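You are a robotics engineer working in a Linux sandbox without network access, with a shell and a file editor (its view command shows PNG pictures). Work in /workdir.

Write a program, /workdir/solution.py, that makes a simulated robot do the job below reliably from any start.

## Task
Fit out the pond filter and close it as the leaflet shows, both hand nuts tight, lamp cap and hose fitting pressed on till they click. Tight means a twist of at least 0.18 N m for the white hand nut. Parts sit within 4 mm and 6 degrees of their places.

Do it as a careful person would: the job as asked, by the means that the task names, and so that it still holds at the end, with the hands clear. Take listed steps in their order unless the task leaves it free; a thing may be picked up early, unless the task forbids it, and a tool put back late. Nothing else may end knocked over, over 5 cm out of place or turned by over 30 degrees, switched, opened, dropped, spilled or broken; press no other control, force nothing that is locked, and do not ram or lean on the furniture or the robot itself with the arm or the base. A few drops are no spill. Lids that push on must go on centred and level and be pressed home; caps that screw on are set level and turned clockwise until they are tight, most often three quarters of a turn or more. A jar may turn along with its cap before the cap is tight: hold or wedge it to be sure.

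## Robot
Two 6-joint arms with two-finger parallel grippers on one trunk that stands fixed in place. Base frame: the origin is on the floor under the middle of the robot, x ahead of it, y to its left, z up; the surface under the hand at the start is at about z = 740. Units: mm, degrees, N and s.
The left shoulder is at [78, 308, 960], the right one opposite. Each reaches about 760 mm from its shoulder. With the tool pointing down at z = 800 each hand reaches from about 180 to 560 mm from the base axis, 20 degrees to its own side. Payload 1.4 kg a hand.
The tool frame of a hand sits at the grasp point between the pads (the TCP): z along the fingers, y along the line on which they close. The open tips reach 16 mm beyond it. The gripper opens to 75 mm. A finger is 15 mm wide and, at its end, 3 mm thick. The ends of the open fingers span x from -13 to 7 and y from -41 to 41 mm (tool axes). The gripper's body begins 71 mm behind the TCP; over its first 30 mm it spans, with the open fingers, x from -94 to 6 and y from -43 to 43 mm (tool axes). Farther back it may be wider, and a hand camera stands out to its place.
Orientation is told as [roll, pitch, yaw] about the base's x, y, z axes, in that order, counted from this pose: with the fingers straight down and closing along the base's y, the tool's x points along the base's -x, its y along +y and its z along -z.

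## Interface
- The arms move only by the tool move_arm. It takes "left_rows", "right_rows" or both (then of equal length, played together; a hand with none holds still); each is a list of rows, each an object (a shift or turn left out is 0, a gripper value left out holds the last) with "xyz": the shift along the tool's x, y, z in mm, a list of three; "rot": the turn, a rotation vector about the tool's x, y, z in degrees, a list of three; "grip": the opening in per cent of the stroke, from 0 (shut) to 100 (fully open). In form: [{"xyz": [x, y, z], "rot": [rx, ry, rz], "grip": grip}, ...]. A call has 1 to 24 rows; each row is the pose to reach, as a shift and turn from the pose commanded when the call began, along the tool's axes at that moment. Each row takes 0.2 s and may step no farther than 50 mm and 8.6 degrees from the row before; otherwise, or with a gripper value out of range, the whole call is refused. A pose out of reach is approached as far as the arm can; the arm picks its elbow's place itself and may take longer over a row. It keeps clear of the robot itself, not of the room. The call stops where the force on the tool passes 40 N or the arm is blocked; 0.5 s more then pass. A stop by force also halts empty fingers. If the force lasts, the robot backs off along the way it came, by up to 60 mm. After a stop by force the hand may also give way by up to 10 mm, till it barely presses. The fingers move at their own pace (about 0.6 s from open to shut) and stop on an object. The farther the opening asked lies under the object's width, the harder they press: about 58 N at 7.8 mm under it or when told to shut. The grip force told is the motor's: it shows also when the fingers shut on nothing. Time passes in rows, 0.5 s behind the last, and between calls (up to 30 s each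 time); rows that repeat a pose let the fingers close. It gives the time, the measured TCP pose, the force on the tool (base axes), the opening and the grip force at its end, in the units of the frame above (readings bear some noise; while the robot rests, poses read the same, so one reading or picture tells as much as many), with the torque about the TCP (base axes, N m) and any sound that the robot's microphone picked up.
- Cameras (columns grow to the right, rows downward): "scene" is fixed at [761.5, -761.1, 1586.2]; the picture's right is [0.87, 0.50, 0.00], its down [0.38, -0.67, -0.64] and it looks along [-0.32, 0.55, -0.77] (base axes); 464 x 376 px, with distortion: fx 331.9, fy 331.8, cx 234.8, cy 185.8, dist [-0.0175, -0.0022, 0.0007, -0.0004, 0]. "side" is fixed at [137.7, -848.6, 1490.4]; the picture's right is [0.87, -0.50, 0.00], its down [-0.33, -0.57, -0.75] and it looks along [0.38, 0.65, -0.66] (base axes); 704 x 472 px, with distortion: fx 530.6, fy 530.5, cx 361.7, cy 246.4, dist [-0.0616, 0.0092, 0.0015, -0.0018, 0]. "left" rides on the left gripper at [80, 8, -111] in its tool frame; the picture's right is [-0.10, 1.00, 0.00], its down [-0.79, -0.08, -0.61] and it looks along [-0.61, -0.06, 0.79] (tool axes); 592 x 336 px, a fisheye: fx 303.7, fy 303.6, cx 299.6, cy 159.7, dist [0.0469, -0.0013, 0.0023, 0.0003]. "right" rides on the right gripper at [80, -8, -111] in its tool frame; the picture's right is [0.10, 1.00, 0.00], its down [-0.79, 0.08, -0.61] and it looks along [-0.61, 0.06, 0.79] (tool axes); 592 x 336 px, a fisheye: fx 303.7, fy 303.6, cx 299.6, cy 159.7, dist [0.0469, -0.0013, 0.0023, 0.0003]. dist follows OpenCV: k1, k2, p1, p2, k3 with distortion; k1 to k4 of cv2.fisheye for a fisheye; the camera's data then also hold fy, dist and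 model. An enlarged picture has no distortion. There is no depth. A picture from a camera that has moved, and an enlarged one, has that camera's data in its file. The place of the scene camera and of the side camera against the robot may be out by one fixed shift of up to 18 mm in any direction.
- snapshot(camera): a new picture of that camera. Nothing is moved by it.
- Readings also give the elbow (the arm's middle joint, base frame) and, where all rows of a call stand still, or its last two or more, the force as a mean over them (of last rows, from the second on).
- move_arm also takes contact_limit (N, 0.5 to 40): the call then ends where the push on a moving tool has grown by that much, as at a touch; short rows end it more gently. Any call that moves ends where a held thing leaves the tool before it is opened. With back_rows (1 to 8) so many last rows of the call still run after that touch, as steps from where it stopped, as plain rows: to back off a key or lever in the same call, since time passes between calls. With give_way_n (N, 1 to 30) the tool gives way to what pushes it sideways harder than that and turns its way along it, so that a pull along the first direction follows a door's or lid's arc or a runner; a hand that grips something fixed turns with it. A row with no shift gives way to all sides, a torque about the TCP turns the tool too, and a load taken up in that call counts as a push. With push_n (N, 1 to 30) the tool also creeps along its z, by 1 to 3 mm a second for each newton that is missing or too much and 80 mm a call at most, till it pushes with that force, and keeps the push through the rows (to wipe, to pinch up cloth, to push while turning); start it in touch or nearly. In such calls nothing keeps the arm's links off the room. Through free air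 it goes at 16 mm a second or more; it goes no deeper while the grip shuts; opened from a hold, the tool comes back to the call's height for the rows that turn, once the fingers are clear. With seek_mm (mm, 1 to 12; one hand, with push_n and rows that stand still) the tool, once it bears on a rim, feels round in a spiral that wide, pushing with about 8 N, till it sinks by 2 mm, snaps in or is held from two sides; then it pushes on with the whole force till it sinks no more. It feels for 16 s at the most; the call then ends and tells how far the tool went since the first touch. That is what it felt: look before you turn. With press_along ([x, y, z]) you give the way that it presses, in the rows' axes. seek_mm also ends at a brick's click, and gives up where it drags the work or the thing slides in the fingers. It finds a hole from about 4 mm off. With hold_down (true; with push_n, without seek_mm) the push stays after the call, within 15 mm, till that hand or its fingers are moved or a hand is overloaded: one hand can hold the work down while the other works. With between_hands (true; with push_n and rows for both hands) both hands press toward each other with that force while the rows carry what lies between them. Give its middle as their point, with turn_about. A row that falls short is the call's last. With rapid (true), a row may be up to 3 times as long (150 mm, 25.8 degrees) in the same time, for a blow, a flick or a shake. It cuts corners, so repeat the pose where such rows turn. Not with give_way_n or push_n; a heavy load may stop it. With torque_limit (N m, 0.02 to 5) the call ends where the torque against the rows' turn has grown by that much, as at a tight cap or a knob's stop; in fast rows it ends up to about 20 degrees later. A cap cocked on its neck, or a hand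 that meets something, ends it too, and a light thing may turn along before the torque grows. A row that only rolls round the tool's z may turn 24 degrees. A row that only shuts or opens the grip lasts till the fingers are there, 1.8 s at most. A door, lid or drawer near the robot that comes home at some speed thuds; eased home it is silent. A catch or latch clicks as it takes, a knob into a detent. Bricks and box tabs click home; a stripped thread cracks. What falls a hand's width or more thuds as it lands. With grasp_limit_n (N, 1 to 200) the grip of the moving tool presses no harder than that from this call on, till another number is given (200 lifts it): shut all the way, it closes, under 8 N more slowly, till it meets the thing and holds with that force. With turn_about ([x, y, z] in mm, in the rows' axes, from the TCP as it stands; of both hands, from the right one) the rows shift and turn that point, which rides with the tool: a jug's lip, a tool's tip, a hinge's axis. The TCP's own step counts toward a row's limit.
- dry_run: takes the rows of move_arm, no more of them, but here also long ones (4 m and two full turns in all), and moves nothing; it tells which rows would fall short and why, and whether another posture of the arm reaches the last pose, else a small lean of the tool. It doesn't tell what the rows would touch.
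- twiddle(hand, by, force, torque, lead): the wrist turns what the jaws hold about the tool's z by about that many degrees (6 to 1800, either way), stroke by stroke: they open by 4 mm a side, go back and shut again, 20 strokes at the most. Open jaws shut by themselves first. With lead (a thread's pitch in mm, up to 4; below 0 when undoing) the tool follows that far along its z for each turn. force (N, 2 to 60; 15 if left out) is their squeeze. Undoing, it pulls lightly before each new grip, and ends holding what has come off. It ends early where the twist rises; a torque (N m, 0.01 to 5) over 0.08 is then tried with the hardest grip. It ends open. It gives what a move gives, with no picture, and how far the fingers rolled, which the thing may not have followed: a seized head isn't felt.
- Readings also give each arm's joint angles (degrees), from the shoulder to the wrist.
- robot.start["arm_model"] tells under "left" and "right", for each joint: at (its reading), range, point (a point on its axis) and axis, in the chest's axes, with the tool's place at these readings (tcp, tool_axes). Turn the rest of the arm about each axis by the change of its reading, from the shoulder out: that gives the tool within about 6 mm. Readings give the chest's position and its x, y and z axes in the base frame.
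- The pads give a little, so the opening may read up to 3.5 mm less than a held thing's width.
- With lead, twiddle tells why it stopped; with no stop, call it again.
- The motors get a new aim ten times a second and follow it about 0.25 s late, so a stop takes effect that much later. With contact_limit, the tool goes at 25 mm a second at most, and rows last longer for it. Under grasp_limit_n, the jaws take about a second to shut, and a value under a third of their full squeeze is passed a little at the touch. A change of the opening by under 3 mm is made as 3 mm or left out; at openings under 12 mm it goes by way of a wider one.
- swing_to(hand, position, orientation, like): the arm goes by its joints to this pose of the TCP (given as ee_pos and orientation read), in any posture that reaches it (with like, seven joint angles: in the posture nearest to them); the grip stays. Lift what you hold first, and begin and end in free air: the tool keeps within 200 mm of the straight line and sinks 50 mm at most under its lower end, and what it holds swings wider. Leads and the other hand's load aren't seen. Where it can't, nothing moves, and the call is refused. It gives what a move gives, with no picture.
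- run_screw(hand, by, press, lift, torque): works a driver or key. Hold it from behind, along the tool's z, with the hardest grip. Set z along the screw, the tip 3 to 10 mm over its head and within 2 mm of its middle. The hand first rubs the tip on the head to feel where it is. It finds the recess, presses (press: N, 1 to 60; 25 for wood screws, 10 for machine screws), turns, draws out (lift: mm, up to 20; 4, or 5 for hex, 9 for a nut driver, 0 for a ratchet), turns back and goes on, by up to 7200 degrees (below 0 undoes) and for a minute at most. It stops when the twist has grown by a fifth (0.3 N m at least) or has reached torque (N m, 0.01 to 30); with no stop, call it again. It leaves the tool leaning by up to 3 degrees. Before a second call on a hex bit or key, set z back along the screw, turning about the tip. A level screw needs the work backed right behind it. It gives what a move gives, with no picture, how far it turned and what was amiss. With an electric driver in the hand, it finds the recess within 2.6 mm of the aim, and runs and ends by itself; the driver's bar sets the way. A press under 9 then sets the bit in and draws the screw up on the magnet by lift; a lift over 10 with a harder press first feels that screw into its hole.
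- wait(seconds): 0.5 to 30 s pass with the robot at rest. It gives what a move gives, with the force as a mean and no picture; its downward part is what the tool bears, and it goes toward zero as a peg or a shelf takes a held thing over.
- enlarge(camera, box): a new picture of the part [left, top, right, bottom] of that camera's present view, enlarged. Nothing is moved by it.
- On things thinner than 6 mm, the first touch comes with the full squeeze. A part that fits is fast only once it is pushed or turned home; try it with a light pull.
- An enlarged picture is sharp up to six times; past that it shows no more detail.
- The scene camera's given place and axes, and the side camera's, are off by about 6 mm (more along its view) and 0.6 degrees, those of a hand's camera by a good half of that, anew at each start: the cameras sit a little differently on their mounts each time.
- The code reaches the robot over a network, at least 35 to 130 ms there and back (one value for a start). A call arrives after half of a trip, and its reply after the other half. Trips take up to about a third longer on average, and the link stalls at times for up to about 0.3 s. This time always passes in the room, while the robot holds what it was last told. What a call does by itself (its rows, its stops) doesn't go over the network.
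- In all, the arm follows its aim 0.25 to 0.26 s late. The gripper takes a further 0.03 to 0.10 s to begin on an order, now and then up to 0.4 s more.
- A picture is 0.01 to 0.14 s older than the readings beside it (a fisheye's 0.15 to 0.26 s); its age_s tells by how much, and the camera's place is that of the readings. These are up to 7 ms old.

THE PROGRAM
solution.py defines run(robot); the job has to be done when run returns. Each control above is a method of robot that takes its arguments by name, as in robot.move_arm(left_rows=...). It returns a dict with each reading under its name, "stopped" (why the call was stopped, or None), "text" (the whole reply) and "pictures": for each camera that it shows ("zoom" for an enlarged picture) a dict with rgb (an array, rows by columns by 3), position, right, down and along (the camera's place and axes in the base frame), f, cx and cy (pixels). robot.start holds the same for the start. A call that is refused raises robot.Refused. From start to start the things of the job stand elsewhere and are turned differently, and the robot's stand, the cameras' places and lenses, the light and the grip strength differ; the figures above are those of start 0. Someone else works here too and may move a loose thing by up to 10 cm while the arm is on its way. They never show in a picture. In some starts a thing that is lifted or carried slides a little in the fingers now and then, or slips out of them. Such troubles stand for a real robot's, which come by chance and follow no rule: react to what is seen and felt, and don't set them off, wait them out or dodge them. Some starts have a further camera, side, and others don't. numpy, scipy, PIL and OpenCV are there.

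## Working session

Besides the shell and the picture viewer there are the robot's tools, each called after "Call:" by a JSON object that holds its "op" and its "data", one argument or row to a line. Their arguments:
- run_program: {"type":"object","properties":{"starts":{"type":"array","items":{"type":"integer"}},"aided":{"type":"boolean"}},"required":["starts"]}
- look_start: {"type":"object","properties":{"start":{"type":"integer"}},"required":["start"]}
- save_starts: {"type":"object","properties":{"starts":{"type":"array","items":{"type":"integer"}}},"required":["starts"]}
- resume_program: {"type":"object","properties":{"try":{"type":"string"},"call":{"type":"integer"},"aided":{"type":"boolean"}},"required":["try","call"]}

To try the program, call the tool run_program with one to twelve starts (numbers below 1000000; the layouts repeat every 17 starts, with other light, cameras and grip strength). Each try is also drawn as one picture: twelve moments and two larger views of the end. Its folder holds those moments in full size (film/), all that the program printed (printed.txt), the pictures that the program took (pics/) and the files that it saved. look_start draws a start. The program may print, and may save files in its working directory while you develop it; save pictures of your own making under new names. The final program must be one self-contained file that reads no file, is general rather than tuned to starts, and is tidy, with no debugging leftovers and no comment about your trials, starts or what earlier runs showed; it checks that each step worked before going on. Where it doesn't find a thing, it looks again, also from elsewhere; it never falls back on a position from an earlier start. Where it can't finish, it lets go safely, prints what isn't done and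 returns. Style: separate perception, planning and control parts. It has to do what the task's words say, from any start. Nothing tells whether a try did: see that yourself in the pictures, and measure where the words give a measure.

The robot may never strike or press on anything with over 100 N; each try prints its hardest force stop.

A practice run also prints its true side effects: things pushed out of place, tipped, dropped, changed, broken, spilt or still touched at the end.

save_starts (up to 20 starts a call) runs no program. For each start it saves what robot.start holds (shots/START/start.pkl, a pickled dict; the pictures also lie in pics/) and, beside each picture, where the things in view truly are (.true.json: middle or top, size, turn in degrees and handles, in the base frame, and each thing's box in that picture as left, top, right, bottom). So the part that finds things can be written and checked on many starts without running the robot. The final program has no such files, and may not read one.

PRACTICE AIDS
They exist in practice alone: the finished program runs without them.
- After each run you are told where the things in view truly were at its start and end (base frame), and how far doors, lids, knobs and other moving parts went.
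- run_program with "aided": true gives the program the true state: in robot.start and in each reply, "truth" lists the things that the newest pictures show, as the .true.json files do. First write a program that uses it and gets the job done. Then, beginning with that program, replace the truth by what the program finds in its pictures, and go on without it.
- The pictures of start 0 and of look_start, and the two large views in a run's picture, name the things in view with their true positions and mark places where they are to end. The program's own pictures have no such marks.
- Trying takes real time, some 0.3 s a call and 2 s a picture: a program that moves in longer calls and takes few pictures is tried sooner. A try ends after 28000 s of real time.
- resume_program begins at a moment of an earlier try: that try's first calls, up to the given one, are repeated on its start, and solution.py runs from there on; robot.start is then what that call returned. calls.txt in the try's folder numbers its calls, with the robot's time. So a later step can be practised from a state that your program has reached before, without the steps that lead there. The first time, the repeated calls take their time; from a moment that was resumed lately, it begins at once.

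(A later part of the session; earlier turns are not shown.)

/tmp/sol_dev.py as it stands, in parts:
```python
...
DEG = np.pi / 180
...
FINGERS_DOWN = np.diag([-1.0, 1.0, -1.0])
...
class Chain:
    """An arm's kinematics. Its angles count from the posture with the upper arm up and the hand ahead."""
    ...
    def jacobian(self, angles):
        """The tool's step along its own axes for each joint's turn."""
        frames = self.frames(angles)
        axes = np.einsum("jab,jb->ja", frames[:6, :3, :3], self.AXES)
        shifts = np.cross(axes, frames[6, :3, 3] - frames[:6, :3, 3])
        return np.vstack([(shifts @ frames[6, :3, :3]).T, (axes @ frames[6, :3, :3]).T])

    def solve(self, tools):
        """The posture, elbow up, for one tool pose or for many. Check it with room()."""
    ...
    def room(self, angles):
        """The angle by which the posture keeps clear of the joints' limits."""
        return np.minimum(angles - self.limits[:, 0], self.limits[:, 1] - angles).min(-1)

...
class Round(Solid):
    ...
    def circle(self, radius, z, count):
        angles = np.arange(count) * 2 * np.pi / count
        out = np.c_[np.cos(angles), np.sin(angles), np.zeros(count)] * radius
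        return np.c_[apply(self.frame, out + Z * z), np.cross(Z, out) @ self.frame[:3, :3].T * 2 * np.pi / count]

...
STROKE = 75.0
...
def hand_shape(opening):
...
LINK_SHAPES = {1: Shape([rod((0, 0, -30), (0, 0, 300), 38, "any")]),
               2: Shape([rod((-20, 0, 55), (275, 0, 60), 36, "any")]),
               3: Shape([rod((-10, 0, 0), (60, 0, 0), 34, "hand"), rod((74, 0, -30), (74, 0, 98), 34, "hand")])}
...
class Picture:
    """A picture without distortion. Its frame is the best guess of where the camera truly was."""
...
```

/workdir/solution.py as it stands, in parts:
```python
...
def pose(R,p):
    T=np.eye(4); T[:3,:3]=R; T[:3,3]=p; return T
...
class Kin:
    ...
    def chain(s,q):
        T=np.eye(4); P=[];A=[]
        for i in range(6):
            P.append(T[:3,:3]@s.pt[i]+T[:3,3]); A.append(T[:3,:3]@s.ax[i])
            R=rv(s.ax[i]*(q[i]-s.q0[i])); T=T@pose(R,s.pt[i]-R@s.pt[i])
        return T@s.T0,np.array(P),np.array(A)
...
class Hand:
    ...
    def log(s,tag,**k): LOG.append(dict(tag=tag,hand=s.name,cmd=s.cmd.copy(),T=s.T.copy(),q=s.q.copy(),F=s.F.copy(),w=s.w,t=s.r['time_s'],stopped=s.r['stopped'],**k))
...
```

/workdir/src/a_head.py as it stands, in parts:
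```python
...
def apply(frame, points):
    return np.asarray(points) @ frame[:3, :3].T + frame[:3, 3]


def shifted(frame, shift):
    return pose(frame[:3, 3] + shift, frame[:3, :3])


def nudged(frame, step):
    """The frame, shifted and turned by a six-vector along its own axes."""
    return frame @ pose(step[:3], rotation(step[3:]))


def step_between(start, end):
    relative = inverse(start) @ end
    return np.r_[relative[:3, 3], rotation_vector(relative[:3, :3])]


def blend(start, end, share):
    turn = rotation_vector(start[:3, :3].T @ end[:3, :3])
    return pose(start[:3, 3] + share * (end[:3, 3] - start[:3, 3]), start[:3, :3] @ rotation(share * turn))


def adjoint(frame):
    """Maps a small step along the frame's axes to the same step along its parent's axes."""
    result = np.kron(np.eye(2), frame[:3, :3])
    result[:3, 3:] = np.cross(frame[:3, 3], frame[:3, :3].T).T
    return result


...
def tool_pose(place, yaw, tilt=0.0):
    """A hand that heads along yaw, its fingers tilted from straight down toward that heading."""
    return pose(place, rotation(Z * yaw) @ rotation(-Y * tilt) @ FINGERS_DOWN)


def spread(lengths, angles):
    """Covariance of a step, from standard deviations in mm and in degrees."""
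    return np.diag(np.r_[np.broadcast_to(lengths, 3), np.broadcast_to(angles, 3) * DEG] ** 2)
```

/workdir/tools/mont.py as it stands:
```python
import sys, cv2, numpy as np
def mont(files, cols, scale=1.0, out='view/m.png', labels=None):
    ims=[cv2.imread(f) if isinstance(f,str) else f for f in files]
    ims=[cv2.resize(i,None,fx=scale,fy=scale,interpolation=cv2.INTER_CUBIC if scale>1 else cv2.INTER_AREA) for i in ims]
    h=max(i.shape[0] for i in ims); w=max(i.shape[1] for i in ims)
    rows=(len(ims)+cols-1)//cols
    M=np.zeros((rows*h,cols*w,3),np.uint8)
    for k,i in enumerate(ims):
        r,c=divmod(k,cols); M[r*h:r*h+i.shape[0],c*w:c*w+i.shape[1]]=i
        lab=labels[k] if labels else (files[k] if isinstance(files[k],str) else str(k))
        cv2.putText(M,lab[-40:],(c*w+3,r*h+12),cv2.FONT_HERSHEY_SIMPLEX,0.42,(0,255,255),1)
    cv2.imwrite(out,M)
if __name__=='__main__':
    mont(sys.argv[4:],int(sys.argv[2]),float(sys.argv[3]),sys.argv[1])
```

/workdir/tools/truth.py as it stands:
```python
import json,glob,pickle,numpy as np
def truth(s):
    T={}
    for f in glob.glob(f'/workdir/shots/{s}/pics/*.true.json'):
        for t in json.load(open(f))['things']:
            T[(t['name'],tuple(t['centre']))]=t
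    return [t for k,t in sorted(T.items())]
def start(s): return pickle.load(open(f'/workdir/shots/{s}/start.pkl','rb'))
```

```bash
cd /workdir; cat > src/e_filter.py <<'E'

# ======================================================================================
# Perception: the filter
# ======================================================================================

STATE_SIZE = 330


class Estimate:
    """A frame, and the step that it takes for each change of the filter's state."""

    def __init__(self, frame, slopes=None):
        self.frame = frame
        self.slopes = np.zeros((6, STATE_SIZE)) if slopes is None else slopes

    def __matmul__(self, other):
        return Estimate(self.frame @ other.frame, adjoint(inverse(other.frame)) @ self.slopes + other.slopes)

    def inverse(self):
        return Estimate(inverse(self.frame), -adjoint(self.frame) @ self.slopes)


class Unknown:
    """A frame or a vector that the filter estimates."""

    def __init__(self, value, span):
        self.value, self.span = value, span

    def estimate(self):
        result = Estimate(self.value)
        result.slopes[:, self.span] = np.eye(6)
        return result

    def correct(self, change):
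        own = change[self.span]
        self.value = nudged(self.value, own) if self.value.ndim == 2 else self.value + own


class Filter:
    """An extended Kalman filter over poses and calibration."""

    def __init__(self):
        self.covariance = np.zeros((STATE_SIZE, STATE_SIZE))
        self.unknowns = []

    def add(self, value, covariance):
        first = self.unknowns[-1].span.stop if self.unknowns else 0
        self.unknowns.append(Unknown(value, slice(first, first + len(covariance))))
        self.loosen(self.unknowns[-1].span, covariance)
        return self.unknowns[-1]

    def doubt(self, estimate):
        return estimate.slopes @ self.covariance @ estimate.slopes.T

    def loosen(self, span, covariance):
        self.covariance[span, span] += covariance

    def fade(self, span, share):
        self.covariance[span] *= share
        self.covariance[:, span] *= share

    def assign(self, unknown, estimate):
        shared, own = estimate.slopes @ self.covariance, self.doubt(estimate)
        self.covariance[unknown.span], self.covariance[:, unknown.span] = shared, shared.T
        self.covariance[unknown.span, unknown.span] = own
        unknown.value = estimate.frame

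    def update(self, estimate, information, gradient, noise):
        """Takes in a fit of the estimate that was made with its doubt and this noise as the prior."""
        shared = estimate.slopes @ self.covariance
        weight = np.linalg.solve(np.eye(6) + information @ (shared @ estimate.slopes.T + noise), information)
        self.covariance -= shared.T @ (weight + weight.T) @ shared / 2
        for unknown in self.unknowns:
            unknown.correct(gradient @ shared)


class Limb:
    """Where an arm truly is: its readings, corrected for each joint's offset, sag, play and drift."""

    DRIFT = 0.15 * DEG

    def __init__(self, name, start, kalman):
        self.name, self.filter = name, kalman
        self.chain = Chain(start["arm_model"][name], np.round(start["chest position"]))
        self.angles, self.play = None, np.zeros(6)
        deviations = np.r_[[2.0] * 6, [0.4] * 6, [0.1] * 6, [self.DRIFT / DEG] * 6] * DEG
        self.errors = kalman.add(np.zeros(24), np.diag(deviations ** 2))
        self.read(start)
        told = inverse(self.chain.tool(self.angles)) @ Picture(start["pictures"][name]).told
        self.mount = kalman.add(told, spread(3, 0.3))

    def read(self, reply):
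        turn = Rotation.from_euler("xyz", reply[self.name + "_orientation"], degrees=True).as_matrix()
        told = pose(reply[self.name + "_ee_pos"], turn @ FINGERS_DOWN)
        self.move_to(self.chain.read(reply[self.name + "_joint angles"], told))
        self.opening = reply[self.name + "_gripper_width"]

    def move_to(self, angles):
        if self.angles is not None:
            travel = angles - self.angles
            self.play = np.clip(self.play + travel / (0.15 * DEG), -1, 1)
            kept = np.exp(-np.linalg.norm(travel) / (30 * DEG))
            drift = slice(self.errors.span.stop - 6, self.errors.span.stop)
            self.errors.value[-6:] *= kept
            self.filter.fade(drift, kept)
            self.filter.loosen(drift, np.eye(6) * self.DRIFT ** 2 * (1 - kept ** 2))
        self.angles = angles

    def error_terms(self, angles):
        frames = self.chain.frames(angles)
        axes = np.einsum("jab,jb->ja", frames[:6, :3, :3], Chain.AXES)
        load = np.cross(axes, apply(frames[6], (-40, 0, -130)) - frames[:6, :3, 3])[:, 2] / 300
        return np.hstack([np.eye(6), np.diag(load), np.diag(self.play), np.eye(6)])

    def true_angles(self, readings=None):
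        readings = self.angles if readings is None else readings
        return readings + self.error_terms(readings) @ self.errors.value

    def readings_for(self, angles):
        guess = angles - self.errors.value[:6]
        return angles - self.error_terms(guess) @ self.errors.value

    def estimate(self):
        angles = self.true_angles()
        result = Estimate(self.chain.tool(angles))
        result.slopes[:, self.errors.span] = self.chain.jacobian(angles) @ self.error_terms(self.angles)
        return result

    @property
    def frame(self):
        return self.chain.tool(self.true_angles())

    def bodies(self):
        frames = self.chain.frames(self.true_angles())
        return [(hand_shape(round(self.opening * 2) / 2), frames[6])] + [(LINK_SHAPES[k], frames[k]) for k in LINK_SHAPES]

E
cat > src/i_arm.py <<'E'

# ======================================================================================
# Control: one arm
# ======================================================================================


class Arm:
    """Drives an arm joint by joint, with commands that lead by as much as friction holds back."""

    STIFFNESS = np.array([80, 80, 80, 10, 10, 10]) * 1000.0
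    FRICTION = np.array([0.3, 1.45, 1.0, 1.0, 1.0, 0.75]) * DEG
    DEAD_BAND = 0.035 * DEG

    def __init__(self, robot, limb):
        self.robot, self.limb, self.chain, self.name = robot, limb, limb.chain, limb.name
        self.leads = np.array([-self.FRICTION, self.FRICTION])
        self.command = limb.angles
        self.reply = None

    def wake(self):
        """Makes the commanded pose a known one."""
        tool = self.chain.tool(self.command)
        angles = Rotation.from_matrix(tool[:3, :3] @ FINGERS_DOWN).as_euler("xyz", degrees=True)
        self.take(self.robot.swing_to(hand=self.name, position=tool[:3, 3].tolist(), orientation=angles.tolist()))

    def take(self, reply):
        self.reply = reply
        self.limb.read(reply)
        if reply["stopped"]:
            self.command = self.limb.angles
        return not reply["stopped"]

    def row_count(self, start, end, length, angle):
        step = step_between(self.chain.tool(start), self.chain.tool(end))
        return max(np.linalg.norm(step[:3]) / length, np.linalg.norm(step[3:]) / angle, abs(end - start).max() / angle)

    def send(self, commands, grip=None, **options):
        """Plays the postures as rows. False if the robot stopped the call."""
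        postures = []
        for start, end in zip([self.command] + commands, commands):
            postures += list(np.linspace(start, end, int(self.row_count(start, end, 45, 8 * DEG)) + 2)[1:])
        for first in range(0, len(postures), 24):
            origin, rows = self.chain.tool(self.command), []
            for self.command in postures[first:first + 24]:
                step = step_between(origin, self.chain.tool(self.command))
                rows.append({"xyz": step[:3].tolist(), "rot": (step[3:] / DEG).tolist()})
                if grip is not None:
                    rows[-1]["grip"] = float(np.clip(grip / STROKE * 100, 0, 100))
            if not self.take(self.robot.move_arm(**{self.name + "_rows": rows}, **options)):
                return False
        return True

    def follow(self, path, speed=1.0, grip=None, free=True):
        """Moves through true postures and comes to rest. Free moves teach it the joints' friction."""
        points = np.array([self.limb.angles] + [self.limb.readings_for(angles) for angles in path])
        marks = np.cumsum([0] + [self.row_count(a, b, 36 * speed, 6.5 * DEG * speed) + 1e-6
                                 for a, b in zip(points, points[1:])])
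        shares = np.linspace(0, 1, int(1.25 * marks[-1]) + 2)[1:]
        shares = shares - 0.25 * np.sin(2 * np.pi * shares) / (2 * np.pi) + 0.3 * shares ** 3 * (1 - shares)
        rows = np.column_stack([np.interp(shares * marks[-1], marks, column) for column in points.T])
        ways, turned_at, commands = np.zeros(6), points[0].copy(), []
        for row in rows:
            moving = abs(row - turned_at) > self.DEAD_BAND
            ways[moving], turned_at[moving] = np.sign(row - turned_at)[moving], row[moving]
            commands.append(row + self.leads.mean(0) + ways * (self.leads[1] - self.leads[0]) / 2)
        if len(rows) > 3:
            self.limb.move_to(rows[-4])
        if not self.send(commands + [commands[-1]] * 3 + [rows[-1] + self.leads.mean(0)], grip):
            return False
        if free:
            self.learn(ways, rows[-1] - self.limb.angles)
        return True

    def learn(self, ways, misses):
        for side, way in enumerate((-1, 1)):
            self.leads[side] += np.clip(misses, -0.5 * DEG, 0.5 * DEG) * np.where(ways == way, 0.75, 0)
            self.leads[side] = way * np.clip(way * self.leads[side], 0.1 * self.FRICTION, 2.5 * self.FRICTION)

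    def line(self, tool, spacing=12):
        """Postures on the straight way to a true tool pose."""
        start = self.limb.frame
        step = step_between(start, tool)
        count = int(max(np.linalg.norm(step[:3]) / spacing, np.linalg.norm(step[3:]) / (4 * DEG))) + 1
        return self.chain.solve(np.array([blend(start, tool, (k + 1) / count) for k in range(count)]))

E
cat > tools/rec.py <<'E'

# ---- development only
import pickle, time, sys
class Recorder:
    def __init__(self, robot):
        self._robot = robot; self.start = robot.start; self.Refused = robot.Refused; self.log = [('start', {}, robot.start)]
    def __getattr__(self, name):
        def call(**k):
            r = getattr(self._robot, name)(**k); self.log.append((name, k, r)); return r
        return call
    def save(self): pickle.dump(self.log, open('log.pkl', 'wb'))
np.set_printoptions(precision=2, suppress=True, linewidth=170)
E
cat > exp/e5.py <<'E'
def run(robot):
    robot=Recorder(robot); K=Filter(); out=[]
    A={n:Arm(robot,Limb(n,robot.start,K)) for n in('left','right')}
    def P(n,x,y,z,yaw,tilt):
        s=1 if n=='left' else -1; a=A[n].chain.solve(tool_pose((x,s*y,z),s*yaw*DEG,tilt*DEG)); assert A[n].chain.room(a)>3*DEG,(x,y,z,a/DEG); return a
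    for n,a in A.items(): a.wake(); a.follow([P(n,270,380,1050,-10,15)])
    for n,a in A.items():
        for v in((270,380,1050,-10,15),(300,150,1030,-70,5),(430,80,1030,-45,20),(420,210,1050,-15,20),(490,340,1040,0,28)):
            t=P(n,*v); a.follow([t]); out.append(('go',n,(a.limb.angles-t)/DEG,step_between(a.chain.tool(t),a.limb.frame)))
            robot.enlarge(camera=n,box=[80,0,520,190])
        rng=np.random.default_rng(0); T=tool_pose((420,150*(1 if n=='left' else -1),1000),0,25*DEG); a.follow([a.chain.solve(T)])
        for d in((0,0,-30),(0,0,-10),(2,0,0),(0,1.5,0),(-1,-1,0),(0,0,-3),(0,0,-3),(0,0,-25),(0,0,50),(30,30,0),(0,0,-40)):
            T=shifted(T,d)
            for it in range(3):
                t=a.chain.solve(T); a.follow(a.line(T),0.4); out.append((d,n,(a.limb.angles-t)/DEG,step_between(T,a.limb.frame),a.leads/DEG))
        a.follow([P(n,270,380,1050,-10,15)])
    pickle.dump(out,open('out.pkl','wb')); robot.save()
E
cat > tools/build.sh <<'E'
#!/bin/bash
cd /workdir; cat src/*.py "$@" > solution.py; python3 -m py_compile solution.py
E
chmod +x tools/build.sh; tools/build.sh tools/rec.py exp/e5.py; python3 - <<'E'
import sys; sys.path[:0]=['/workdir/tools']
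from dev import *
from truth import start
st=start(0); l=Limb('left',st,Filter())
for x,y,z,yaw,tilt in((270,380,1050,-10,15),(300,150,1030,-70,5),(430,80,1030,-45,20),(420,210,1050,-15,20),(490,340,1040,0,28)):
    a=l.chain.solve(tool_pose((x,y,z),yaw*DEG,tilt*DEG)); print(a/DEG,l.chain.room(a)/DEG)
E
```

```text
[ 20.93 -11.59   7.95  80.7   -7.64  30.06] 7.2975210448851815
[-35.38   7.48  -5.51  83.91  -2.84  34.52] 4.093361121787009
[-30.21  30.14 -35.54  76.01  -5.01  13.94] 11.987762018822826
[-13.99  15.32 -19.14  73.82  -0.34   0.95] 14.175692841223352
[  5.84  21.06 -22.58  63.65  -2.74   5.16] 24.352094173328343
```

Call:
{"op": "run_program", "data": {
  "starts": [0,1,2,3,4,5,6,7,8]
}}

```text
start 0: the program ran to its end; ended at 159 s after 94 calls; force stops 0; side effects: none; picture: runs/008_start0/film.png
truly, at the start (base frame, mm): filter tank middle [516.0, -55.0, 804.0], turned -108.0 degrees; yellow divider middle [269.0, 13.0, 792.0], turned 17.0 degrees; white divider middle [311.0, 26.0, 792.0], turned 17.0 degrees; grey standpipe middle [496.0, 177.0, 784.0], turned 92.0 degrees; orange cartridge middle [392.0, 269.0, 786.0], turned -172.0 degrees; purple cartridge middle [364.0, 446.0, 786.0], turned -68.0 degrees; blue filter pad middle [673.0, 272.0, 787.0], turned 38.0 degrees; red filter pad middle [321.0, 204.0, 787.0], turned 13.0 degrees; green filter pad middle [522.0, 237.0, 787.0], turned -98.0 degrees; black filter brush middle [359.0, 355.0, 786.0], turned -10.0 degrees; black filter brush middle [546.0, 425.0, 786.0], turned 0.0 degrees; black filter brush middle [486.0, 302.0, 786.0], turned 152.0 degrees; green filter lid middle [432.0, -351.0, 755.0], turned 2.0 degrees; ultraviolet lamp middle [321.0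, -86.0, 801.0], turned -73.0 degrees; white hand nut middle [411.0, -510.0, 749.0], turned 23.0 degrees; white hand nut middle [479.0, -477.0, 749.0], turned 146.0 degrees
truly, at the end (base frame, mm): filter tank middle [516.0, -55.0, 804.0], turned -108.0 degrees; yellow divider middle [269.0, 13.0, 792.0], turned 17.0 degrees; white divider middle [311.0, 26.0, 792.0], turned 17.0 degrees; grey standpipe middle [496.0, 177.0, 784.0], turned 92.0 degrees; orange cartridge middle [392.0, 269.0, 786.0], turned -172.0 degrees; purple cartridge middle [364.0, 446.0, 786.0], turned -68.0 degrees; blue filter pad middle [673.0, 272.0, 787.0], turned 38.0 degrees; red filter pad middle [321.0, 204.0, 787.0], turned 13.0 degrees; green filter pad middle [522.0, 237.0, 787.0], turned -98.0 degrees; black filter brush middle [359.0, 355.0, 786.0], turned -10.0 degrees; black filter brush middle [546.0, 425.0, 786.0], turned 0.0 degrees; black filter brush middle [486.0, 302.0, 786.0], turned 152.0 degrees; green filter lid middle [432.0, -351.0, 755.0], turned 2.0 degrees; ultraviolet lamp middle [321.0, -86.0, 801.0], turned -73.0 degrees; white hand nut middle [411.0, -510.0, 749.0], turned 23.0 degrees; white hand nut middle [479.0, -477.0, 749.0], turned 146.0 degrees

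start 1: the program ran to its end; ended at 162 s after 94 calls; force stops 0; side effects: none; picture: runs/008_start1/film.png
truly, at the start (base frame, mm): filter tank middle [472.0, -8.0, 804.0], turned -80.0 degrees; yellow divider middle [238.0, 18.0, 792.0], turned 15.0 degrees; white divider middle [280.0, 29.0, 792.0], turned 15.0 degrees; grey standpipe middle [301.0, 144.0, 784.0], turned -103.0 degrees; orange cartridge middle [624.0, 225.0, 786.0], turned -105.0 degrees; purple cartridge middle [568.0, 427.0, 786.0], turned -147.0 degrees; blue filter pad middle [444.0, 459.0, 787.0], turned -19.0 degrees; red filter pad middle [499.0, 234.0, 787.0], turned -91.0 degrees; green filter pad middle [248.0, 355.0, 787.0], turned -164.0 degrees; black filter brush middle [570.0, 304.0, 786.0], turned -131.0 degrees; black filter brush middle [387.0, 222.0, 786.0], turned -32.0 degrees; black filter brush middle [284.0, 225.0, 786.0], turned 27.0 degrees; green filter lid middle [479.0, -291.0, 755.0], turned -1.0 degrees; ultraviolet lamp middle [286.0, -83.0, 801.0], turned -75.0 degrees; white hand nut middle [275.0, -427.0, 749.0], turned 146.0 degrees; white hand nut middle [374.0, -419.0, 749.0], turned -166.0 degrees
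truly, at the end (base frame, mm): filter tank middle [472.0, -8.0, 804.0], turned -80.0 degrees; yellow divider middle [238.0, 18.0, 792.0], turned 15.0 degrees; white divider middle [280.0, 29.0, 792.0], turned 15.0 degrees; grey standpipe middle [301.0, 144.0, 784.0], turned -103.0 degrees; orange cartridge middle [624.0, 225.0, 786.0], turned -105.0 degrees; purple cartridge middle [568.0, 427.0, 786.0], turned -147.0 degrees; blue filter pad middle [444.0, 459.0, 787.0], turned -19.0 degrees; red filter pad middle [499.0, 234.0, 787.0], turned -91.0 degrees; green filter pad middle [248.0, 355.0, 787.0], turned -164.0 degrees; black filter brush middle [570.0, 304.0, 786.0], turned -131.0 degrees; black filter brush middle [387.0, 222.0, 786.0], turned -32.0 degrees; black filter brush middle [284.0, 225.0, 786.0], turned 27.0 degrees; green filter lid middle [479.0, -291.0, 755.0], turned -1.0 degrees; ultraviolet lamp middle [286.0, -83.0, 801.0], turned -75.0 degrees; white hand nut middle [275.0, -427.0, 749.0], turned 146.0 degrees; white hand nut middle [374.0, -419.0, 749.0], turned -166.0 degrees

start 2: the program ran to its end; ended at 162 s after 94 calls; force stops 0; side effects: none; picture: runs/008_start2/film.png
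truly, at the start (base frame, mm): filter tank middle [533.0, 47.0, 804.0], turned 79.0 degrees; yellow divider middle [337.0, 151.0, 792.0], turned -14.0 degrees; white divider middle [380.0, 140.0, 792.0], turned -14.0 degrees; grey standpipe middle [339.0, 487.0, 784.0], turned 161.0 degrees; orange cartridge middle [264.0, 446.0, 786.0], turned 39.0 degrees; purple cartridge middle [350.0, 361.0, 786.0], turned -19.0 degrees; blue filter pad middle [727.0, 326.0, 787.0], turned -79.0 degrees; red filter pad middle [471.0, 269.0, 787.0], turned -85.0 degrees; green filter pad middle [500.0, 341.0, 787.0], turned -99.0 degrees; black filter brush middle [489.0, 428.0, 786.0], turned 120.0 degrees; black filter brush middle [619.0, 482.0, 786.0], turned 98.0 degrees; black filter brush middle [444.0, 515.0, 786.0], turned -38.0 degrees; green filter lid middle [446.0, -220.0, 755.0], turned 1.0 degrees; ultraviolet lamp middle [330.0, 39.0, 801.0], turned -104.0 degrees; white hand nut middle [401.0, -378.0, 749.0], turned -71.0 degrees; white hand nut middle [257.0, -421.0, 749.0], turned 68.0 degrees
truly, at the end (base frame, mm): filter tank middle [533.0, 47.0, 804.0], turned 79.0 degrees; yellow divider middle [337.0, 151.0, 792.0], turned -14.0 degrees; white divider middle [380.0, 140.0, 792.0], turned -14.0 degrees; grey standpipe middle [339.0, 487.0, 784.0], turned 161.0 degrees; orange cartridge middle [264.0, 446.0, 786.0], turned 39.0 degrees; purple cartridge middle [350.0, 361.0, 786.0], turned -19.0 degrees; blue filter pad middle [727.0, 326.0, 787.0], turned -79.0 degrees; red filter pad middle [471.0, 269.0, 787.0], turned -85.0 degrees; green filter pad middle [500.0, 341.0, 787.0], turned -99.0 degrees; black filter brush middle [489.0, 428.0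, 786.0], turned 120.0 degrees; black filter brush middle [619.0, 482.0, 786.0], turned 98.0 degrees; black filter brush middle [444.0, 515.0, 786.0], turned -38.0 degrees; green filter lid middle [446.0, -220.0, 755.0], turned 1.0 degrees; ultraviolet lamp middle [330.0, 39.0, 801.0], turned -104.0 degrees; white hand nut middle [401.0, -378.0, 749.0], turned -71.0 degrees; white hand nut middle [257.0, -421.0, 749.0], turned 68.0 degrees

start 3: the program ran to its end; ended at 164 s after 94 calls; force stops 0; side effects: none; picture: runs/008_start3/film.png
truly, at the start (base frame, mm): filter tank middle [421.0, 44.0, 804.0], turned -99.0 degrees; yellow divider middle [208.0, 119.0, 792.0], turned -10.0 degrees; white divider middle [251.0, 111.0, 792.0], turned -10.0 degrees; grey standpipe middle [570.0, 69.0, 784.0], turned 151.0 degrees; orange cartridge middle [390.0, 392.0, 786.0], turned -138.0 degrees; purple cartridge middle [484.0, 471.0, 786.0], turned 145.0 degrees; blue filter pad middle [647.0, 443.0, 787.0], turned -178.0 degrees; red filter pad middle [503.0, 263.0, 787.0], turned -86.0 degrees; green filter pad middle [513.0, 392.0, 787.0], turned -97.0 degrees; black filter brush middle [201.0, 255.0, 786.0], turned -102.0 degrees; black filter brush middle [253.0, 382.0, 786.0], turned -47.0 degrees; black filter brush middle [220.0, 455.0, 786.0], turned -140.0 degrees; green filter lid middle [410.0, -222.0, 755.0], turned 0.0 degrees; ultraviolet lamp middle [209.0, 7.0, 801.0], turned -100.0 degrees; white hand nut middle [276.0, -407.0, 749.0], turned -124.0 degrees; white hand nut middle [501.0, -358.0, 749.0], turned 172.0 degrees
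truly, at the end (base frame, mm): filter tank middle [421.0, 44.0, 804.0], turned -99.0 degrees; yellow divider middle [208.0, 119.0, 792.0], turned -10.0 degrees; white divider middle [251.0, 111.0, 792.0], turned -10.0 degrees; grey standpipe middle [570.0, 69.0, 784.0], turned 151.0 degrees; orange cartridge middle [390.0, 392.0, 786.0], turned -138.0 degrees; purple cartridge middle [484.0, 471.0, 786.0], turned 145.0 degrees; blue filter pad middle [647.0, 443.0, 787.0], turned -178.0 degrees; red filter pad middle [503.0, 263.0, 787.0], turned -86.0 degrees; green filter pad middle [513.0, 392.0, 787.0], turned -97.0 degrees; black filter brush middle [201.0, 255.0, 786.0], turned -102.0 degrees; black filter brush middle [253.0, 382.0, 786.0], turned -47.0 degrees; black filter brush middle [220.0, 455.0, 786.0], turned -140.0 degrees; green filter lid middle [410.0, -222.0, 755.0], turned 0.0 degrees; ultraviolet lamp middle [209.0, 7.0, 801.0], turned -100.0 degrees; white hand nut middle [276.0, -407.0, 749.0], turned -124.0 degrees; white hand nut middle [501.0, -358.0, 749.0], turned 172.0 degrees

start 4: the program ran to its end; ended at 161 s after 94 calls; force stops 0; side effects: none; picture: runs/008_start4/film.png
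truly, at the start (base frame, mm): filter tank middle [458.0, 36.0, 804.0], turned -86.0 degrees; yellow divider middle [262.0, 44.0, 792.0], turned -1.0 degrees; white divider middle [306.0, 43.0, 792.0], turned -1.0 degrees; grey standpipe middle [582.0, 45.0, 784.0], turned 109.0 degrees; orange cartridge middle [568.0, 268.0, 786.0], turned 80.0 degrees; purple cartridge middle [736.0, 430.0, 786.0], turned 41.0 degrees; blue filter pad middle [298.0, 432.0, 787.0], turned 23.0 degrees; red filter pad middle [441.0, 263.0, 787.0], turned -65.0 degrees; green filter pad middle [436.0, 523.0, 787.0], turned 23.0 degrees; black filter brush middle [637.0, 378.0, 786.0], turned -2.0 degrees; black filter brush middle [258.0, 180.0, 786.0], turned 85.0 degrees; black filter brush middle [430.0, 358.0, 786.0], turned -18.0 degrees; green filter lid middle [460.0, -222.0, 755.0], turned 0.0 degrees; ultraviolet lamp middle [280.0, -67.0, 801.0], turned -91.0 degrees; white hand nut middle [474.0, -351.0, 749.0], turned -85.0 degrees; white hand nut middle [690.0, -384.0, 749.0], turned 73.0 degrees
truly, at the end (base frame, mm): filter tank middle [458.0, 36.0, 804.0], turned -86.0 degrees; yellow divider middle [262.0, 44.0, 792.0], turned -1.0 degrees; white divider middle [306.0, 43.0, 792.0], turned -1.0 degrees; grey standpipe middle [582.0, 45.0, 784.0], turned 109.0 degrees; orange cartridge middle [568.0, 268.0, 786.0], turned 80.0 degrees; purple cartridge middle [736.0, 430.0, 786.0], turned 41.0 degrees; blue filter pad middle [298.0, 432.0, 787.0], turned 23.0 degrees; red filter pad middle [441.0, 263.0, 787.0], turned -65.0 degrees; green filter pad middle [436.0, 523.0, 787.0], turned 23.0 degrees; black filter brush middle [637.0, 378.0, 786.0], turned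 -2.0 degrees; black filter brush middle [258.0, 180.0, 786.0], turned 85.0 degrees; black filter brush middle [430.0, 358.0, 786.0], turned -18.0 degrees; green filter lid middle [460.0, -222.0, 755.0], turned 0.0 degrees; ultraviolet lamp middle [280.0, -67.0, 801.0], turned -91.0 degrees; white hand nut middle [474.0, -351.0, 749.0], turned -85.0 degrees; white hand nut middle [690.0, -384.0, 749.0], turned 73.0 degrees

start 5: the program ran to its end; ended at 165 s after 94 calls; force stops 0; side effects: none; picture: runs/008_start5/film.png
truly, at the start (base frame, mm): filter tank middle [420.0, 50.0, 804.0], turned -90.0 degrees; yellow divider middle [233.0, 17.0, 792.0], turned -9.0 degrees; white divider middle [277.0, 10.0, 792.0], turned -9.0 degrees; grey standpipe middle [343.0, 283.0, 784.0], turned -109.0 degrees; orange cartridge middle [526.0, 537.0, 786.0], turned -107.0 degrees; purple cartridge middle [235.0, 265.0, 786.0], turned -137.0 degrees; blue filter pad middle [499.0, 343.0, 787.0], turned -59.0 degrees; red filter pad middle [561.0, 123.0, 787.0], turned -168.0 degrees; green filter pad middle [405.0, 513.0, 787.0], turned -88.0 degrees; black filter brush middle [609.0, 432.0, 786.0], turned -51.0 degrees; black filter brush middle [236.0, 390.0, 786.0], turned 140.0 degrees; black filter brush middle [390.0, 384.0, 786.0], turned -164.0 degrees; green filter lid middle [410.0, -222.0, 755.0], turned 0.0 degrees; ultraviolet lamp middle [237.0, -95.0, 801.0], turned -99.0 degrees; white hand nut middle [392.0, -347.0, 749.0], turned -115.0 degrees; white hand nut middle [637.0, -291.0, 749.0], turned -148.0 degrees
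truly, at the end (base frame, mm): filter tank middle [420.0, 50.0, 804.0], turned -90.0 degrees; yellow divider middle [233.0, 17.0, 792.0], turned -9.0 degrees; white divider middle [277.0, 10.0, 792.0], turned -9.0 degrees; grey standpipe middle [343.0, 283.0, 784.0], turned -109.0 degrees; orange cartridge middle [526.0, 537.0, 786.0], turned -107.0 degrees; purple cartridge middle [235.0, 265.0, 786.0], turned -137.0 degrees; blue filter pad middle [499.0, 343.0, 787.0], turned -59.0 degrees; red filter pad middle [561.0, 123.0, 787.0], turned -168.0 degrees; green filter pad middle [405.0, 513.0, 787.0], turned -88.0 degrees; black filter brush middle [609.0, 432.0, 786.0], turned -51.0 degrees; black filter brush middle [236.0, 390.0, 786.0], turned 140.0 degrees; black filter brush middle [390.0, 384.0, 786.0], turned -164.0 degrees; green filter lid middle [410.0, -222.0, 755.0], turned 0.0 degrees; ultraviolet lamp middle [237.0, -95.0, 801.0], turned -99.0 degrees; white hand nut middle [392.0, -347.0, 749.0], turned -115.0 degrees; white hand nut middle [637.0, -291.0, 749.0], turned -148.0 degrees

start 6: the program ran to its end; ended at 165 s after 94 calls; force stops 0; side effects: none; picture: runs/008_start6/film.png
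truly, at the start (base frame, mm): filter tank middle [481.0, -54.0, 804.0], turned -91.0 degrees; yellow divider middle [258.0, 19.0, 792.0], turned 31.0 degrees; white divider middle [295.0, 42.0, 792.0], turned 31.0 degrees; grey standpipe middle [608.0, 69.0, 784.0], turned 35.0 degrees; orange cartridge middle [483.0, 418.0, 786.0], turned -65.0 degrees; purple cartridge middle [257.0, 313.0, 786.0], turned -115.0 degrees; blue filter pad middle [406.0, 260.0, 787.0], turned -93.0 degrees; red filter pad middle [491.0, 163.0, 787.0], turned 95.0 degrees; green filter pad middle [618.0, 398.0, 787.0], turned 155.0 degrees; black filter brush middle [400.0, 408.0, 786.0], turned 147.0 degrees; black filter brush middle [302.0, 177.0, 786.0], turned -16.0 degrees; black filter brush middle [604.0, 241.0, 786.0], turned -164.0 degrees; green filter lid middle [438.0, -326.0, 755.0], turned 0.0 degrees; ultraviolet lamp middle [332.0, -64.0, 801.0], turned -59.0 degrees; white hand nut middle [467.0, -510.0, 749.0], turned -147.0 degrees; white hand nut middle [448.0, -594.0, 749.0], turned -39.0 degrees
truly, at the end (base frame, mm): filter tank middle [481.0, -54.0, 804.0], turned -91.0 degrees; yellow divider middle [258.0, 19.0, 792.0], turned 31.0 degrees; white divider middle [295.0, 42.0, 792.0], turned 31.0 degrees; grey standpipe middle [608.0, 69.0, 784.0], turned 35.0 degrees; orange cartridge middle [483.0, 418.0, 786.0], turned -65.0 degrees; purple cartridge middle [257.0, 313.0, 786.0], turned -115.0 degrees; blue filter pad middle [406.0, 260.0, 787.0], turned -93.0 degrees; red filter pad middle [491.0, 163.0, 787.0], turned 95.0 degrees; green filter pad middle [618.0, 398.0, 787.0], turned 155.0 degrees; black filter brush middle [400.0, 408.0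, 786.0], turned 147.0 degrees; black filter brush middle [302.0, 177.0, 786.0], turned -16.0 degrees; black filter brush middle [604.0, 241.0, 786.0], turned -164.0 degrees; green filter lid middle [438.0, -326.0, 755.0], turned 0.0 degrees; ultraviolet lamp middle [332.0, -64.0, 801.0], turned -59.0 degrees; white hand nut middle [467.0, -510.0, 749.0], turned -147.0 degrees; white hand nut middle [448.0, -594.0, 749.0], turned -39.0 degrees

start 7: the program ran to its end; ended at 163 s after 94 calls; force stops 0; side effects: none; picture: runs/008_start7/film.png
truly, at the start (base frame, mm): filter tank middle [409.0, 46.0, 804.0], turned -87.0 degrees; yellow divider middle [212.0, 75.0, 792.0], turned -7.0 degrees; white divider middle [256.0, 69.0, 792.0], turned -7.0 degrees; grey standpipe middle [512.0, 274.0, 784.0], turned 79.0 degrees; orange cartridge middle [648.0, 379.0, 786.0], turned -154.0 degrees; purple cartridge middle [639.0, 288.0, 786.0], turned -18.0 degrees; blue filter pad middle [231.0, 318.0, 787.0], turned 3.0 degrees; red filter pad middle [546.0, 446.0, 787.0], turned 10.0 degrees; green filter pad middle [403.0, 495.0, 787.0], turned 104.0 degrees; black filter brush middle [421.0, 261.0, 786.0], turned -35.0 degrees; black filter brush middle [348.0, 262.0, 786.0], turned -92.0 degrees; black filter brush middle [363.0, 361.0, 786.0], turned -86.0 degrees; green filter lid middle [410.0, -272.0, 755.0], turned 0.0 degrees; ultraviolet lamp middle [218.0, -37.0, 801.0], turned -97.0 degrees; white hand nut middle [477.0, -428.0, 749.0], turned 66.0 degrees; white hand nut middle [230.0, -409.0, 749.0], turned 118.0 degrees
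truly, at the end (base frame, mm): filter tank middle [409.0, 46.0, 804.0], turned -87.0 degrees; yellow divider middle [212.0, 75.0, 792.0], turned -7.0 degrees; white divider middle [256.0, 69.0, 792.0], turned -7.0 degrees; grey standpipe middle [512.0, 274.0, 784.0], turned 79.0 degrees; orange cartridge middle [648.0, 379.0, 786.0], turned -154.0 degrees; purple cartridge middle [639.0, 288.0, 786.0], turned -18.0 degrees; blue filter pad middle [231.0, 318.0, 787.0], turned 3.0 degrees; red filter pad middle [546.0, 446.0, 787.0], turned 10.0 degrees; green filter pad middle [403.0, 495.0, 787.0], turned 104.0 degrees; black filter brush middle [421.0, 261.0, 786.0], turned -35.0 degrees; black filter brush middle [348.0, 262.0, 786.0], turned -92.0 degrees; black filter brush middle [363.0, 361.0, 786.0], turned -86.0 degrees; green filter lid middle [410.0, -272.0, 755.0], turned 0.0 degrees; ultraviolet lamp middle [218.0, -37.0, 801.0], turned -97.0 degrees; white hand nut middle [477.0, -428.0, 749.0], turned 66.0 degrees; white hand nut middle [230.0, -409.0, 749.0], turned 118.0 degrees

start 8: the program ran to its end; ended at 163 s after 94 calls; force stops 0; side effects: none; picture: runs/008_start8/film.png
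truly, at the start (base frame, mm): filter tank middle [523.0, 46.0, 804.0], turned 93.0 degrees; yellow divider middle [305.0, 106.0, 792.0], turned -23.0 degrees; white divider middle [345.0, 89.0, 792.0], turned -23.0 degrees; grey standpipe middle [362.0, 379.0, 784.0], turned -32.0 degrees; orange cartridge middle [446.0, 320.0, 786.0], turned -163.0 degrees; purple cartridge middle [364.0, 258.0, 786.0], turned 41.0 degrees; blue filter pad middle [549.0, 368.0, 787.0], turned 173.0 degrees; red filter pad middle [305.0, 435.0, 787.0], turned -86.0 degrees; green filter pad middle [612.0, 245.0, 787.0], turned -98.0 degrees; black filter brush middle [424.0, 464.0, 786.0], turned -51.0 degrees; black filter brush middle [623.0, 369.0, 786.0], turned -175.0 degrees; black filter brush middle [687.0, 426.0, 786.0], turned 156.0 degrees; green filter lid middle [401.0, -300.0, 755.0], turned 2.0 degrees; ultraviolet lamp middle [282.0, -4.0, 801.0], turned -113.0 degrees; white hand nut middle [469.0, -159.0, 749.0], turned 16.0 degrees; white hand nut middle [619.0, -419.0, 749.0], turned -166.0 degrees
truly, at the end (base frame, mm): filter tank middle [523.0, 46.0, 804.0], turned 93.0 degrees; yellow divider middle [305.0, 106.0, 792.0], turned -23.0 degrees; white divider middle [345.0, 89.0, 792.0], turned -23.0 degrees; grey standpipe middle [362.0, 379.0, 784.0], turned -32.0 degrees; orange cartridge middle [446.0, 320.0, 786.0], turned -163.0 degrees; purple cartridge middle [364.0, 258.0, 786.0], turned 41.0 degrees; blue filter pad middle [549.0, 368.0, 787.0], turned 173.0 degrees; red filter pad middle [305.0, 435.0, 787.0], turned -86.0 degrees; green filter pad middle [612.0, 245.0, 787.0], turned -98.0 degrees; black filter brush middle [424.0, 464.0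, 786.0], turned -51.0 degrees; black filter brush middle [623.0, 369.0, 786.0], turned -175.0 degrees; black filter brush middle [687.0, 426.0, 786.0], turned 156.0 degrees; green filter lid middle [401.0, -300.0, 755.0], turned 2.0 degrees; ultraviolet lamp middle [282.0, -4.0, 801.0], turned -113.0 degrees; white hand nut middle [469.0, -159.0, 749.0], turned 16.0 degrees; white hand nut middle [619.0, -419.0, 749.0], turned -166.0 degrees
```

```bash
cd /workdir; cat > /tmp/a.py <<'E'
import pickle,numpy as np
np.set_printoptions(precision=2,suppress=True,linewidth=170)
O=[pickle.load(open(f'runs/008_start{s}/out.pkl','rb')) for s in range(9)]
for i in range(38):
    E=np.array([o[k][3] for o in O for k in(i,i+38)]); J=np.array([o[k][2] for o in O for k in(i,i+38)])
    print(O[0][i][0],'pos rms %.2f max %.2f rot rms %.2f'%(np.sqrt((E[:,:3]**2).sum(1).mean()),np.linalg.norm(E[:,:3],axis=1).max(),np.degrees(np.sqrt((E[:,3:]**2).sum(1).mean()))),np.sqrt((J**2).mean(0)))
for o in O[:5]: print(o[37][4].ravel(),o[-1][4].ravel())
E
python3 /tmp/a.py
```

```text
go pos rms 3.25 max 4.38 rot rms 0.78 [0.1  0.72 0.21 0.14 0.11 0.17]
go pos rms 1.92 max 2.92 rot rms 0.40 [0.16 0.14 0.41 0.23 0.17 0.21]
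go pos rms 2.86 max 4.03 rot rms 0.46 [0.12 0.37 0.36 0.35 0.14 0.27]
go pos rms 3.20 max 4.70 rot rms 0.58 [0.12 0.47 0.31 0.27 0.15 0.16]
go pos rms 1.96 max 4.22 rot rms 0.30 [0.08 0.27 0.42 0.22 0.12 0.15]
(0, 0, -30) pos rms 1.08 max 1.88 rot rms 0.24 [0.08 0.17 0.19 0.16 0.09 0.12]
(0, 0, -30) pos rms 1.04 max 1.77 rot rms 0.22 [0.06 0.1  0.15 0.18 0.09 0.12]
(0, 0, -30) pos rms 1.02 max 1.72 rot rms 0.23 [0.09 0.11 0.1  0.14 0.1  0.11]
(0, 0, -10) pos rms 1.95 max 4.06 rot rms 0.30 [0.07 0.18 0.34 0.27 0.04 0.06]
(0, 0, -10) pos rms 1.76 max 4.66 rot rms 0.27 [0.04 0.15 0.29 0.2  0.09 0.04]
(0, 0, -10) pos rms 1.71 max 4.80 rot rms 0.26 [0.08 0.14 0.28 0.25 0.1  0.03]
(2, 0, 0) pos rms 1.81 max 3.30 rot rms 0.24 [0.07 0.2  0.35 0.13 0.1  0.1 ]
(2, 0, 0) pos rms 1.64 max 3.91 rot rms 0.26 [0.07 0.18 0.3  0.19 0.09 0.13]
(2, 0, 0) pos rms 1.23 max 2.19 rot rms 0.18 [0.07 0.15 0.19 0.14 0.09 0.1 ]
(0, 1.5, 0) pos rms 1.53 max 2.75 rot rms 0.25 [0.11 0.13 0.26 0.21 0.12 0.11]
(0, 1.5, 0) pos rms 1.13 max 2.69 rot rms 0.24 [0.04 0.09 0.16 0.22 0.1  0.1 ]
(0, 1.5, 0) pos rms 1.08 max 1.91 rot rms 0.19 [0.06 0.11 0.16 0.2  0.06 0.07]
(-1, -1, 0) pos rms 1.30 max 2.23 rot rms 0.24 [0.08 0.18 0.2  0.16 0.08 0.08]
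(-1, -1, 0) pos rms 1.64 max 3.54 rot rms 0.26 [0.09 0.17 0.23 0.11 0.06 0.14]
(-1, -1, 0) pos rms 0.94 max 1.50 rot rms 0.18 [0.05 0.12 0.11 0.1  0.07 0.06]
(0, 0, -3) pos rms 1.28 max 2.81 rot rms 0.22 [0.06 0.13 0.23 0.21 0.06 0.06]
(0, 0, -3) pos rms 0.99 max 1.50 rot rms 0.16 [0.05 0.11 0.23 0.2  0.06 0.06]
(0, 0, -3) pos rms 1.35 max 3.41 rot rms 0.22 [0.05 0.09 0.18 0.14 0.08 0.06]
(0, 0, -3) pos rms 1.89 max 3.24 rot rms 0.20 [0.08 0.2  0.32 0.24 0.08 0.03]
(0, 0, -3) pos rms 1.65 max 2.80 rot rms 0.21 [0.06 0.16 0.29 0.2  0.06 0.09]
(0, 0, -3) pos rms 1.08 max 2.39 rot rms 0.13 [0.05 0.1  0.2  0.16 0.05 0.05]
(0, 0, -25) pos rms 1.55 max 2.84 rot rms 0.23 [0.09 0.17 0.32 0.28 0.07 0.07]
(0, 0, -25) pos rms 1.43 max 3.19 rot rms 0.20 [0.05 0.1  0.23 0.14 0.05 0.06]
(0, 0, -25) pos rms 1.16 max 2.60 rot rms 0.18 [0.05 0.11 0.18 0.14 0.09 0.06]
(0, 0, 50) pos rms 1.64 max 4.45 rot rms 0.24 [0.09 0.13 0.22 0.2  0.06 0.06]
(0, 0, 50) pos rms 1.12 max 1.97 rot rms 0.21 [0.07 0.12 0.17 0.15 0.06 0.09]
(0, 0, 50) pos rms 1.12 max 2.03 rot rms 0.17 [0.07 0.1  0.12 0.13 0.06 0.05]
(30, 30, 0) pos rms 1.92 max 2.93 rot rms 0.32 [0.09 0.22 0.27 0.17 0.14 0.2 ]
(30, 30, 0) pos rms 1.31 max 2.18 rot rms 0.28 [0.06 0.12 0.2  0.19 0.09 0.14]
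(30, 30, 0) pos rms 1.40 max 3.25 rot rms 0.25 [0.05 0.11 0.22 0.16 0.05 0.1 ]
(0, 0, -40) pos rms 1.86 max 3.44 rot rms 0.29 [0.05 0.2  0.29 0.25 0.05 0.13]
(0, 0, -40) pos rms 2.03 max 5.38 rot rms 0.29 [0.06 0.16 0.28 0.23 0.07 0.08]
(0, 0, -40) pos rms 1.99 max 6.35 rot rms 0.30 [0.04 0.08 0.3  0.21 0.07 0.07]
[-0.75 -1.85 -1.14 -1.5  -0.97 -0.7   0.7   1.15  1.28  1.18  0.85  0.52] [-0.45 -1.95 -1.4  -1.12 -1.15 -0.82  0.59  1.71  0.89  1.25  1.16  0.95]
[-0.6  -1.75 -1.48 -1.41 -1.11 -0.83  0.48  1.24  0.98  1.43  0.97  1.05] [-0.46 -2.05 -1.5  -1.44 -1.02 -0.96  0.58  1.41  0.9   1.46  1.26  0.86]
[-0.46 -1.73 -1.46 -1.   -1.29 -0.67  0.4   1.33  0.76  1.    1.17  0.69] [-0.72 -1.94 -1.3  -1.24 -1.14 -0.71  0.72  1.25  0.91  1.02  1.07  0.92]
[-0.58 -1.71 -1.2  -1.15 -1.27 -0.6   0.45  1.19  0.94  1.09  1.14  0.77] [-0.24 -1.43 -1.18 -1.25 -0.9  -0.88  0.54  1.68  1.01  0.81  0.84  0.98]
[-0.5  -1.63 -1.75 -1.   -1.01 -0.75  0.52  1.51  0.87  1.33  0.91  0.76] [-0.62 -2.34 -1.36 -1.41 -1.02 -0.88  0.56  1.12  1.26  1.24  1.08  0.86]
```

```bash
cd /workdir; python3 -c "import matplotlib; print(matplotlib.__version__)"; cat > /tmp/a.py <<'E'
import sys; sys.path[:0]=['/workdir/tools']
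from dev import *
def calls(path):
    L=pickle.load(open(path,'rb')); st=L[0][2]; limbs={n:Limb(n,st,Filter()) for n in('left','right')}; cmd={}; out=[]
    for name,k,r in L[1:]:
        if name=='swing_to':
            n=k['hand']; cmd[n]=pose(k['position'],Rotation.from_euler('xyz',k['orientation'],degrees=True).as_matrix()@FINGERS_DOWN); limbs[n].read(r)
        if name=='move_arm':
            n='left' if 'left_rows' in k else 'right'; l=limbs[n]; q0=l.angles
            Ts=np.array([nudged(cmd[n],np.r_[w['xyz'],np.radians(w['rot'])]) for w in k[n+'_rows']]); cmd[n]=Ts[-1]; l.read(r)
            out.append((n,q0/DEG,l.chain.solve(Ts)/DEG,l.angles/DEG,r))
    return out
if __name__=='__main__':
  W=300; im=np.full((2*W,6*W,3),255,np.uint8)
  for row,(s,n) in enumerate(((0,'left'),(3,'right'))):
    C=[c for c in calls(f'runs/008_start{s}/log.pkl') if c[0]==n][7:-1]
    for j in range(6):
        o=np.array([j*W+W//2,row*W+W//2])
        for g in np.arange(-2.5,2.6,.5): cv2.line(im,(int(o[0]+g*58),row*W),(int(o[0]+g*58),row*W+W),(200,200,200) if g else (0,0,0)); cv2.line(im,(j*W,int(o[1]+g*58)),(j*W+W,int(o[1]+g*58)),(200,200,200) if g else (0,0,0))
        for _,q0,cs,q1,r in C:
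            hold=cs[:,j][np.argmax(abs(cs[:,j]-q0[j]))]; x=hold-q0[j]; y=q1[j]-q0[j]
            if abs(x)<2.6: cv2.circle(im,(int(o[0]+x*58),int(o[1]-y*116)),2,(255,0,0),-1)
  cv2.imwrite('view/m.png',im)
  C=[c for c in calls(f'runs/008_start0/log.pkl') if c[0]=='left'][7:-1]
  for _,q0,cs,q1,r in C[:22]:
    hold=np.array([cs[:,j][np.argmax(abs(cs[:,j]-q0[j]))] for j in range(6)]); print((hold-q0)[1:4],(q1-q0)[1:4],(hold-q1)[1:4],(cs[-1]-q1)[1:4])
E
cp /tmp/a.py tools/calls.py; python3 /tmp/a.py
```

```text
[-2.33  8.74 -8.62] [-0.49  7.38 -6.95] [-1.84  1.37 -1.68] [-0.49  0.17 -0.28]
[-1.99  1.46 -1.74] [-0.2   0.2  -0.28] [-1.8   1.27 -1.46] [-0.37  0.02 -0.03]
[-0.37 -1.22  1.4 ] [ 0.04 -0.06  0.02] [-0.41 -1.17  1.38] [-0.41  0.05  0.03]
[ 1.15  3.39 -3.57] [ 0.01  2.49 -2.4 ] [ 1.13  0.9  -1.17] [-0.3  -0.32  0.25]
[ 1.18 -1.55  1.67] [-0.01 -0.   -0.  ] [ 1.2  -1.55  1.68] [-0.26 -0.46  0.38]
[ 1.26 -1.83  1.93] [ 0.09 -0.53  0.68] [ 1.16 -1.3   1.25] [-0.32 -0.07 -0.17]
[ 1.55 -1.67 -1.52] [ 0.23 -0.09 -0.13] [ 1.32 -1.58 -1.39] [-0.17 -0.41 -0.1 ]
[ 1.43 -1.76 -1.5 ] [ 0.28 -0.47  0.02] [ 1.15 -1.29 -1.52] [-0.39 -0.04 -0.17]
[-1.92  1.22 -1.64] [-0.34  0.27 -0.19] [-1.58  0.96 -1.45] [-0.09 -0.22 -0.05]
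[ 1.25  1.11 -1.51] [ 0.08  0.07 -0.19] [ 1.17  1.04 -1.32] [-0.24 -0.12  0.08]
[-0.24  1.1   1.48] [0.01 0.16 0.02] [-0.26  0.94  1.45] [-0.26 -0.25  0.11]
[-0.26 -1.44  1.54] [-0.01 -0.4   0.51] [-0.25 -1.03  1.03] [-0.25  0.12 -0.36]
[-1.76  1.4  -1.74] [-0.05  0.1  -0.15] [-1.71  1.3  -1.59] [-0.3   0.26 -0.35]
[-1.76  1.55 -1.77] [-0.01  0.24 -0.17] [-1.75  1.32 -1.6 ] [-0.32  0.16 -0.27]
[-1.79  1.4  -1.65] [-0.03  0.05 -0.02] [-1.76  1.35 -1.63] [-0.3   0.15 -0.27]
[-0.26  2.01 -2.33] [ 0.03  0.63 -0.72] [-0.29  1.38 -1.61] [-0.29  0.15 -0.24]
[-0.29  1.41 -0.24] [0.   0.08 0.  ] [-0.29  1.33 -0.24] [-0.29  0.09 -0.24]
[-0.29 -1.15 -0.24] [-0.01 -0.01 -0.01] [-0.28 -1.14 -0.23] [-0.28  0.09 -0.23]
[ 1.24  1.92 -2.27] [ 0.01  0.98 -0.97] [ 1.23  0.94 -1.3 ] [-0.23 -0.3   0.07]
[ 1.28 -1.53  1.44] [ 0.02 -0.06  0.03] [ 1.27 -1.48  1.41] [-0.22 -0.39  0.16]
[ 1.3  -1.74  1.63] [ 0.05 -0.38  0.42] [ 1.25 -1.36  1.22] [-0.25 -0.14 -0.14]
[ 2.05  5.8  -7.04] [ 0.85  4.68 -5.56] [ 1.2   1.12 -1.47] [-0.3  -0.08 -0.16]Traceback (most recent call last):
  File "<string>", line 1, in <module>
    import matplotlib; print(matplotlib.__version__)
    ^^^^^^^^^^^^^^^^^
ModuleNotFoundError: No module named 'matplotlib'
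```

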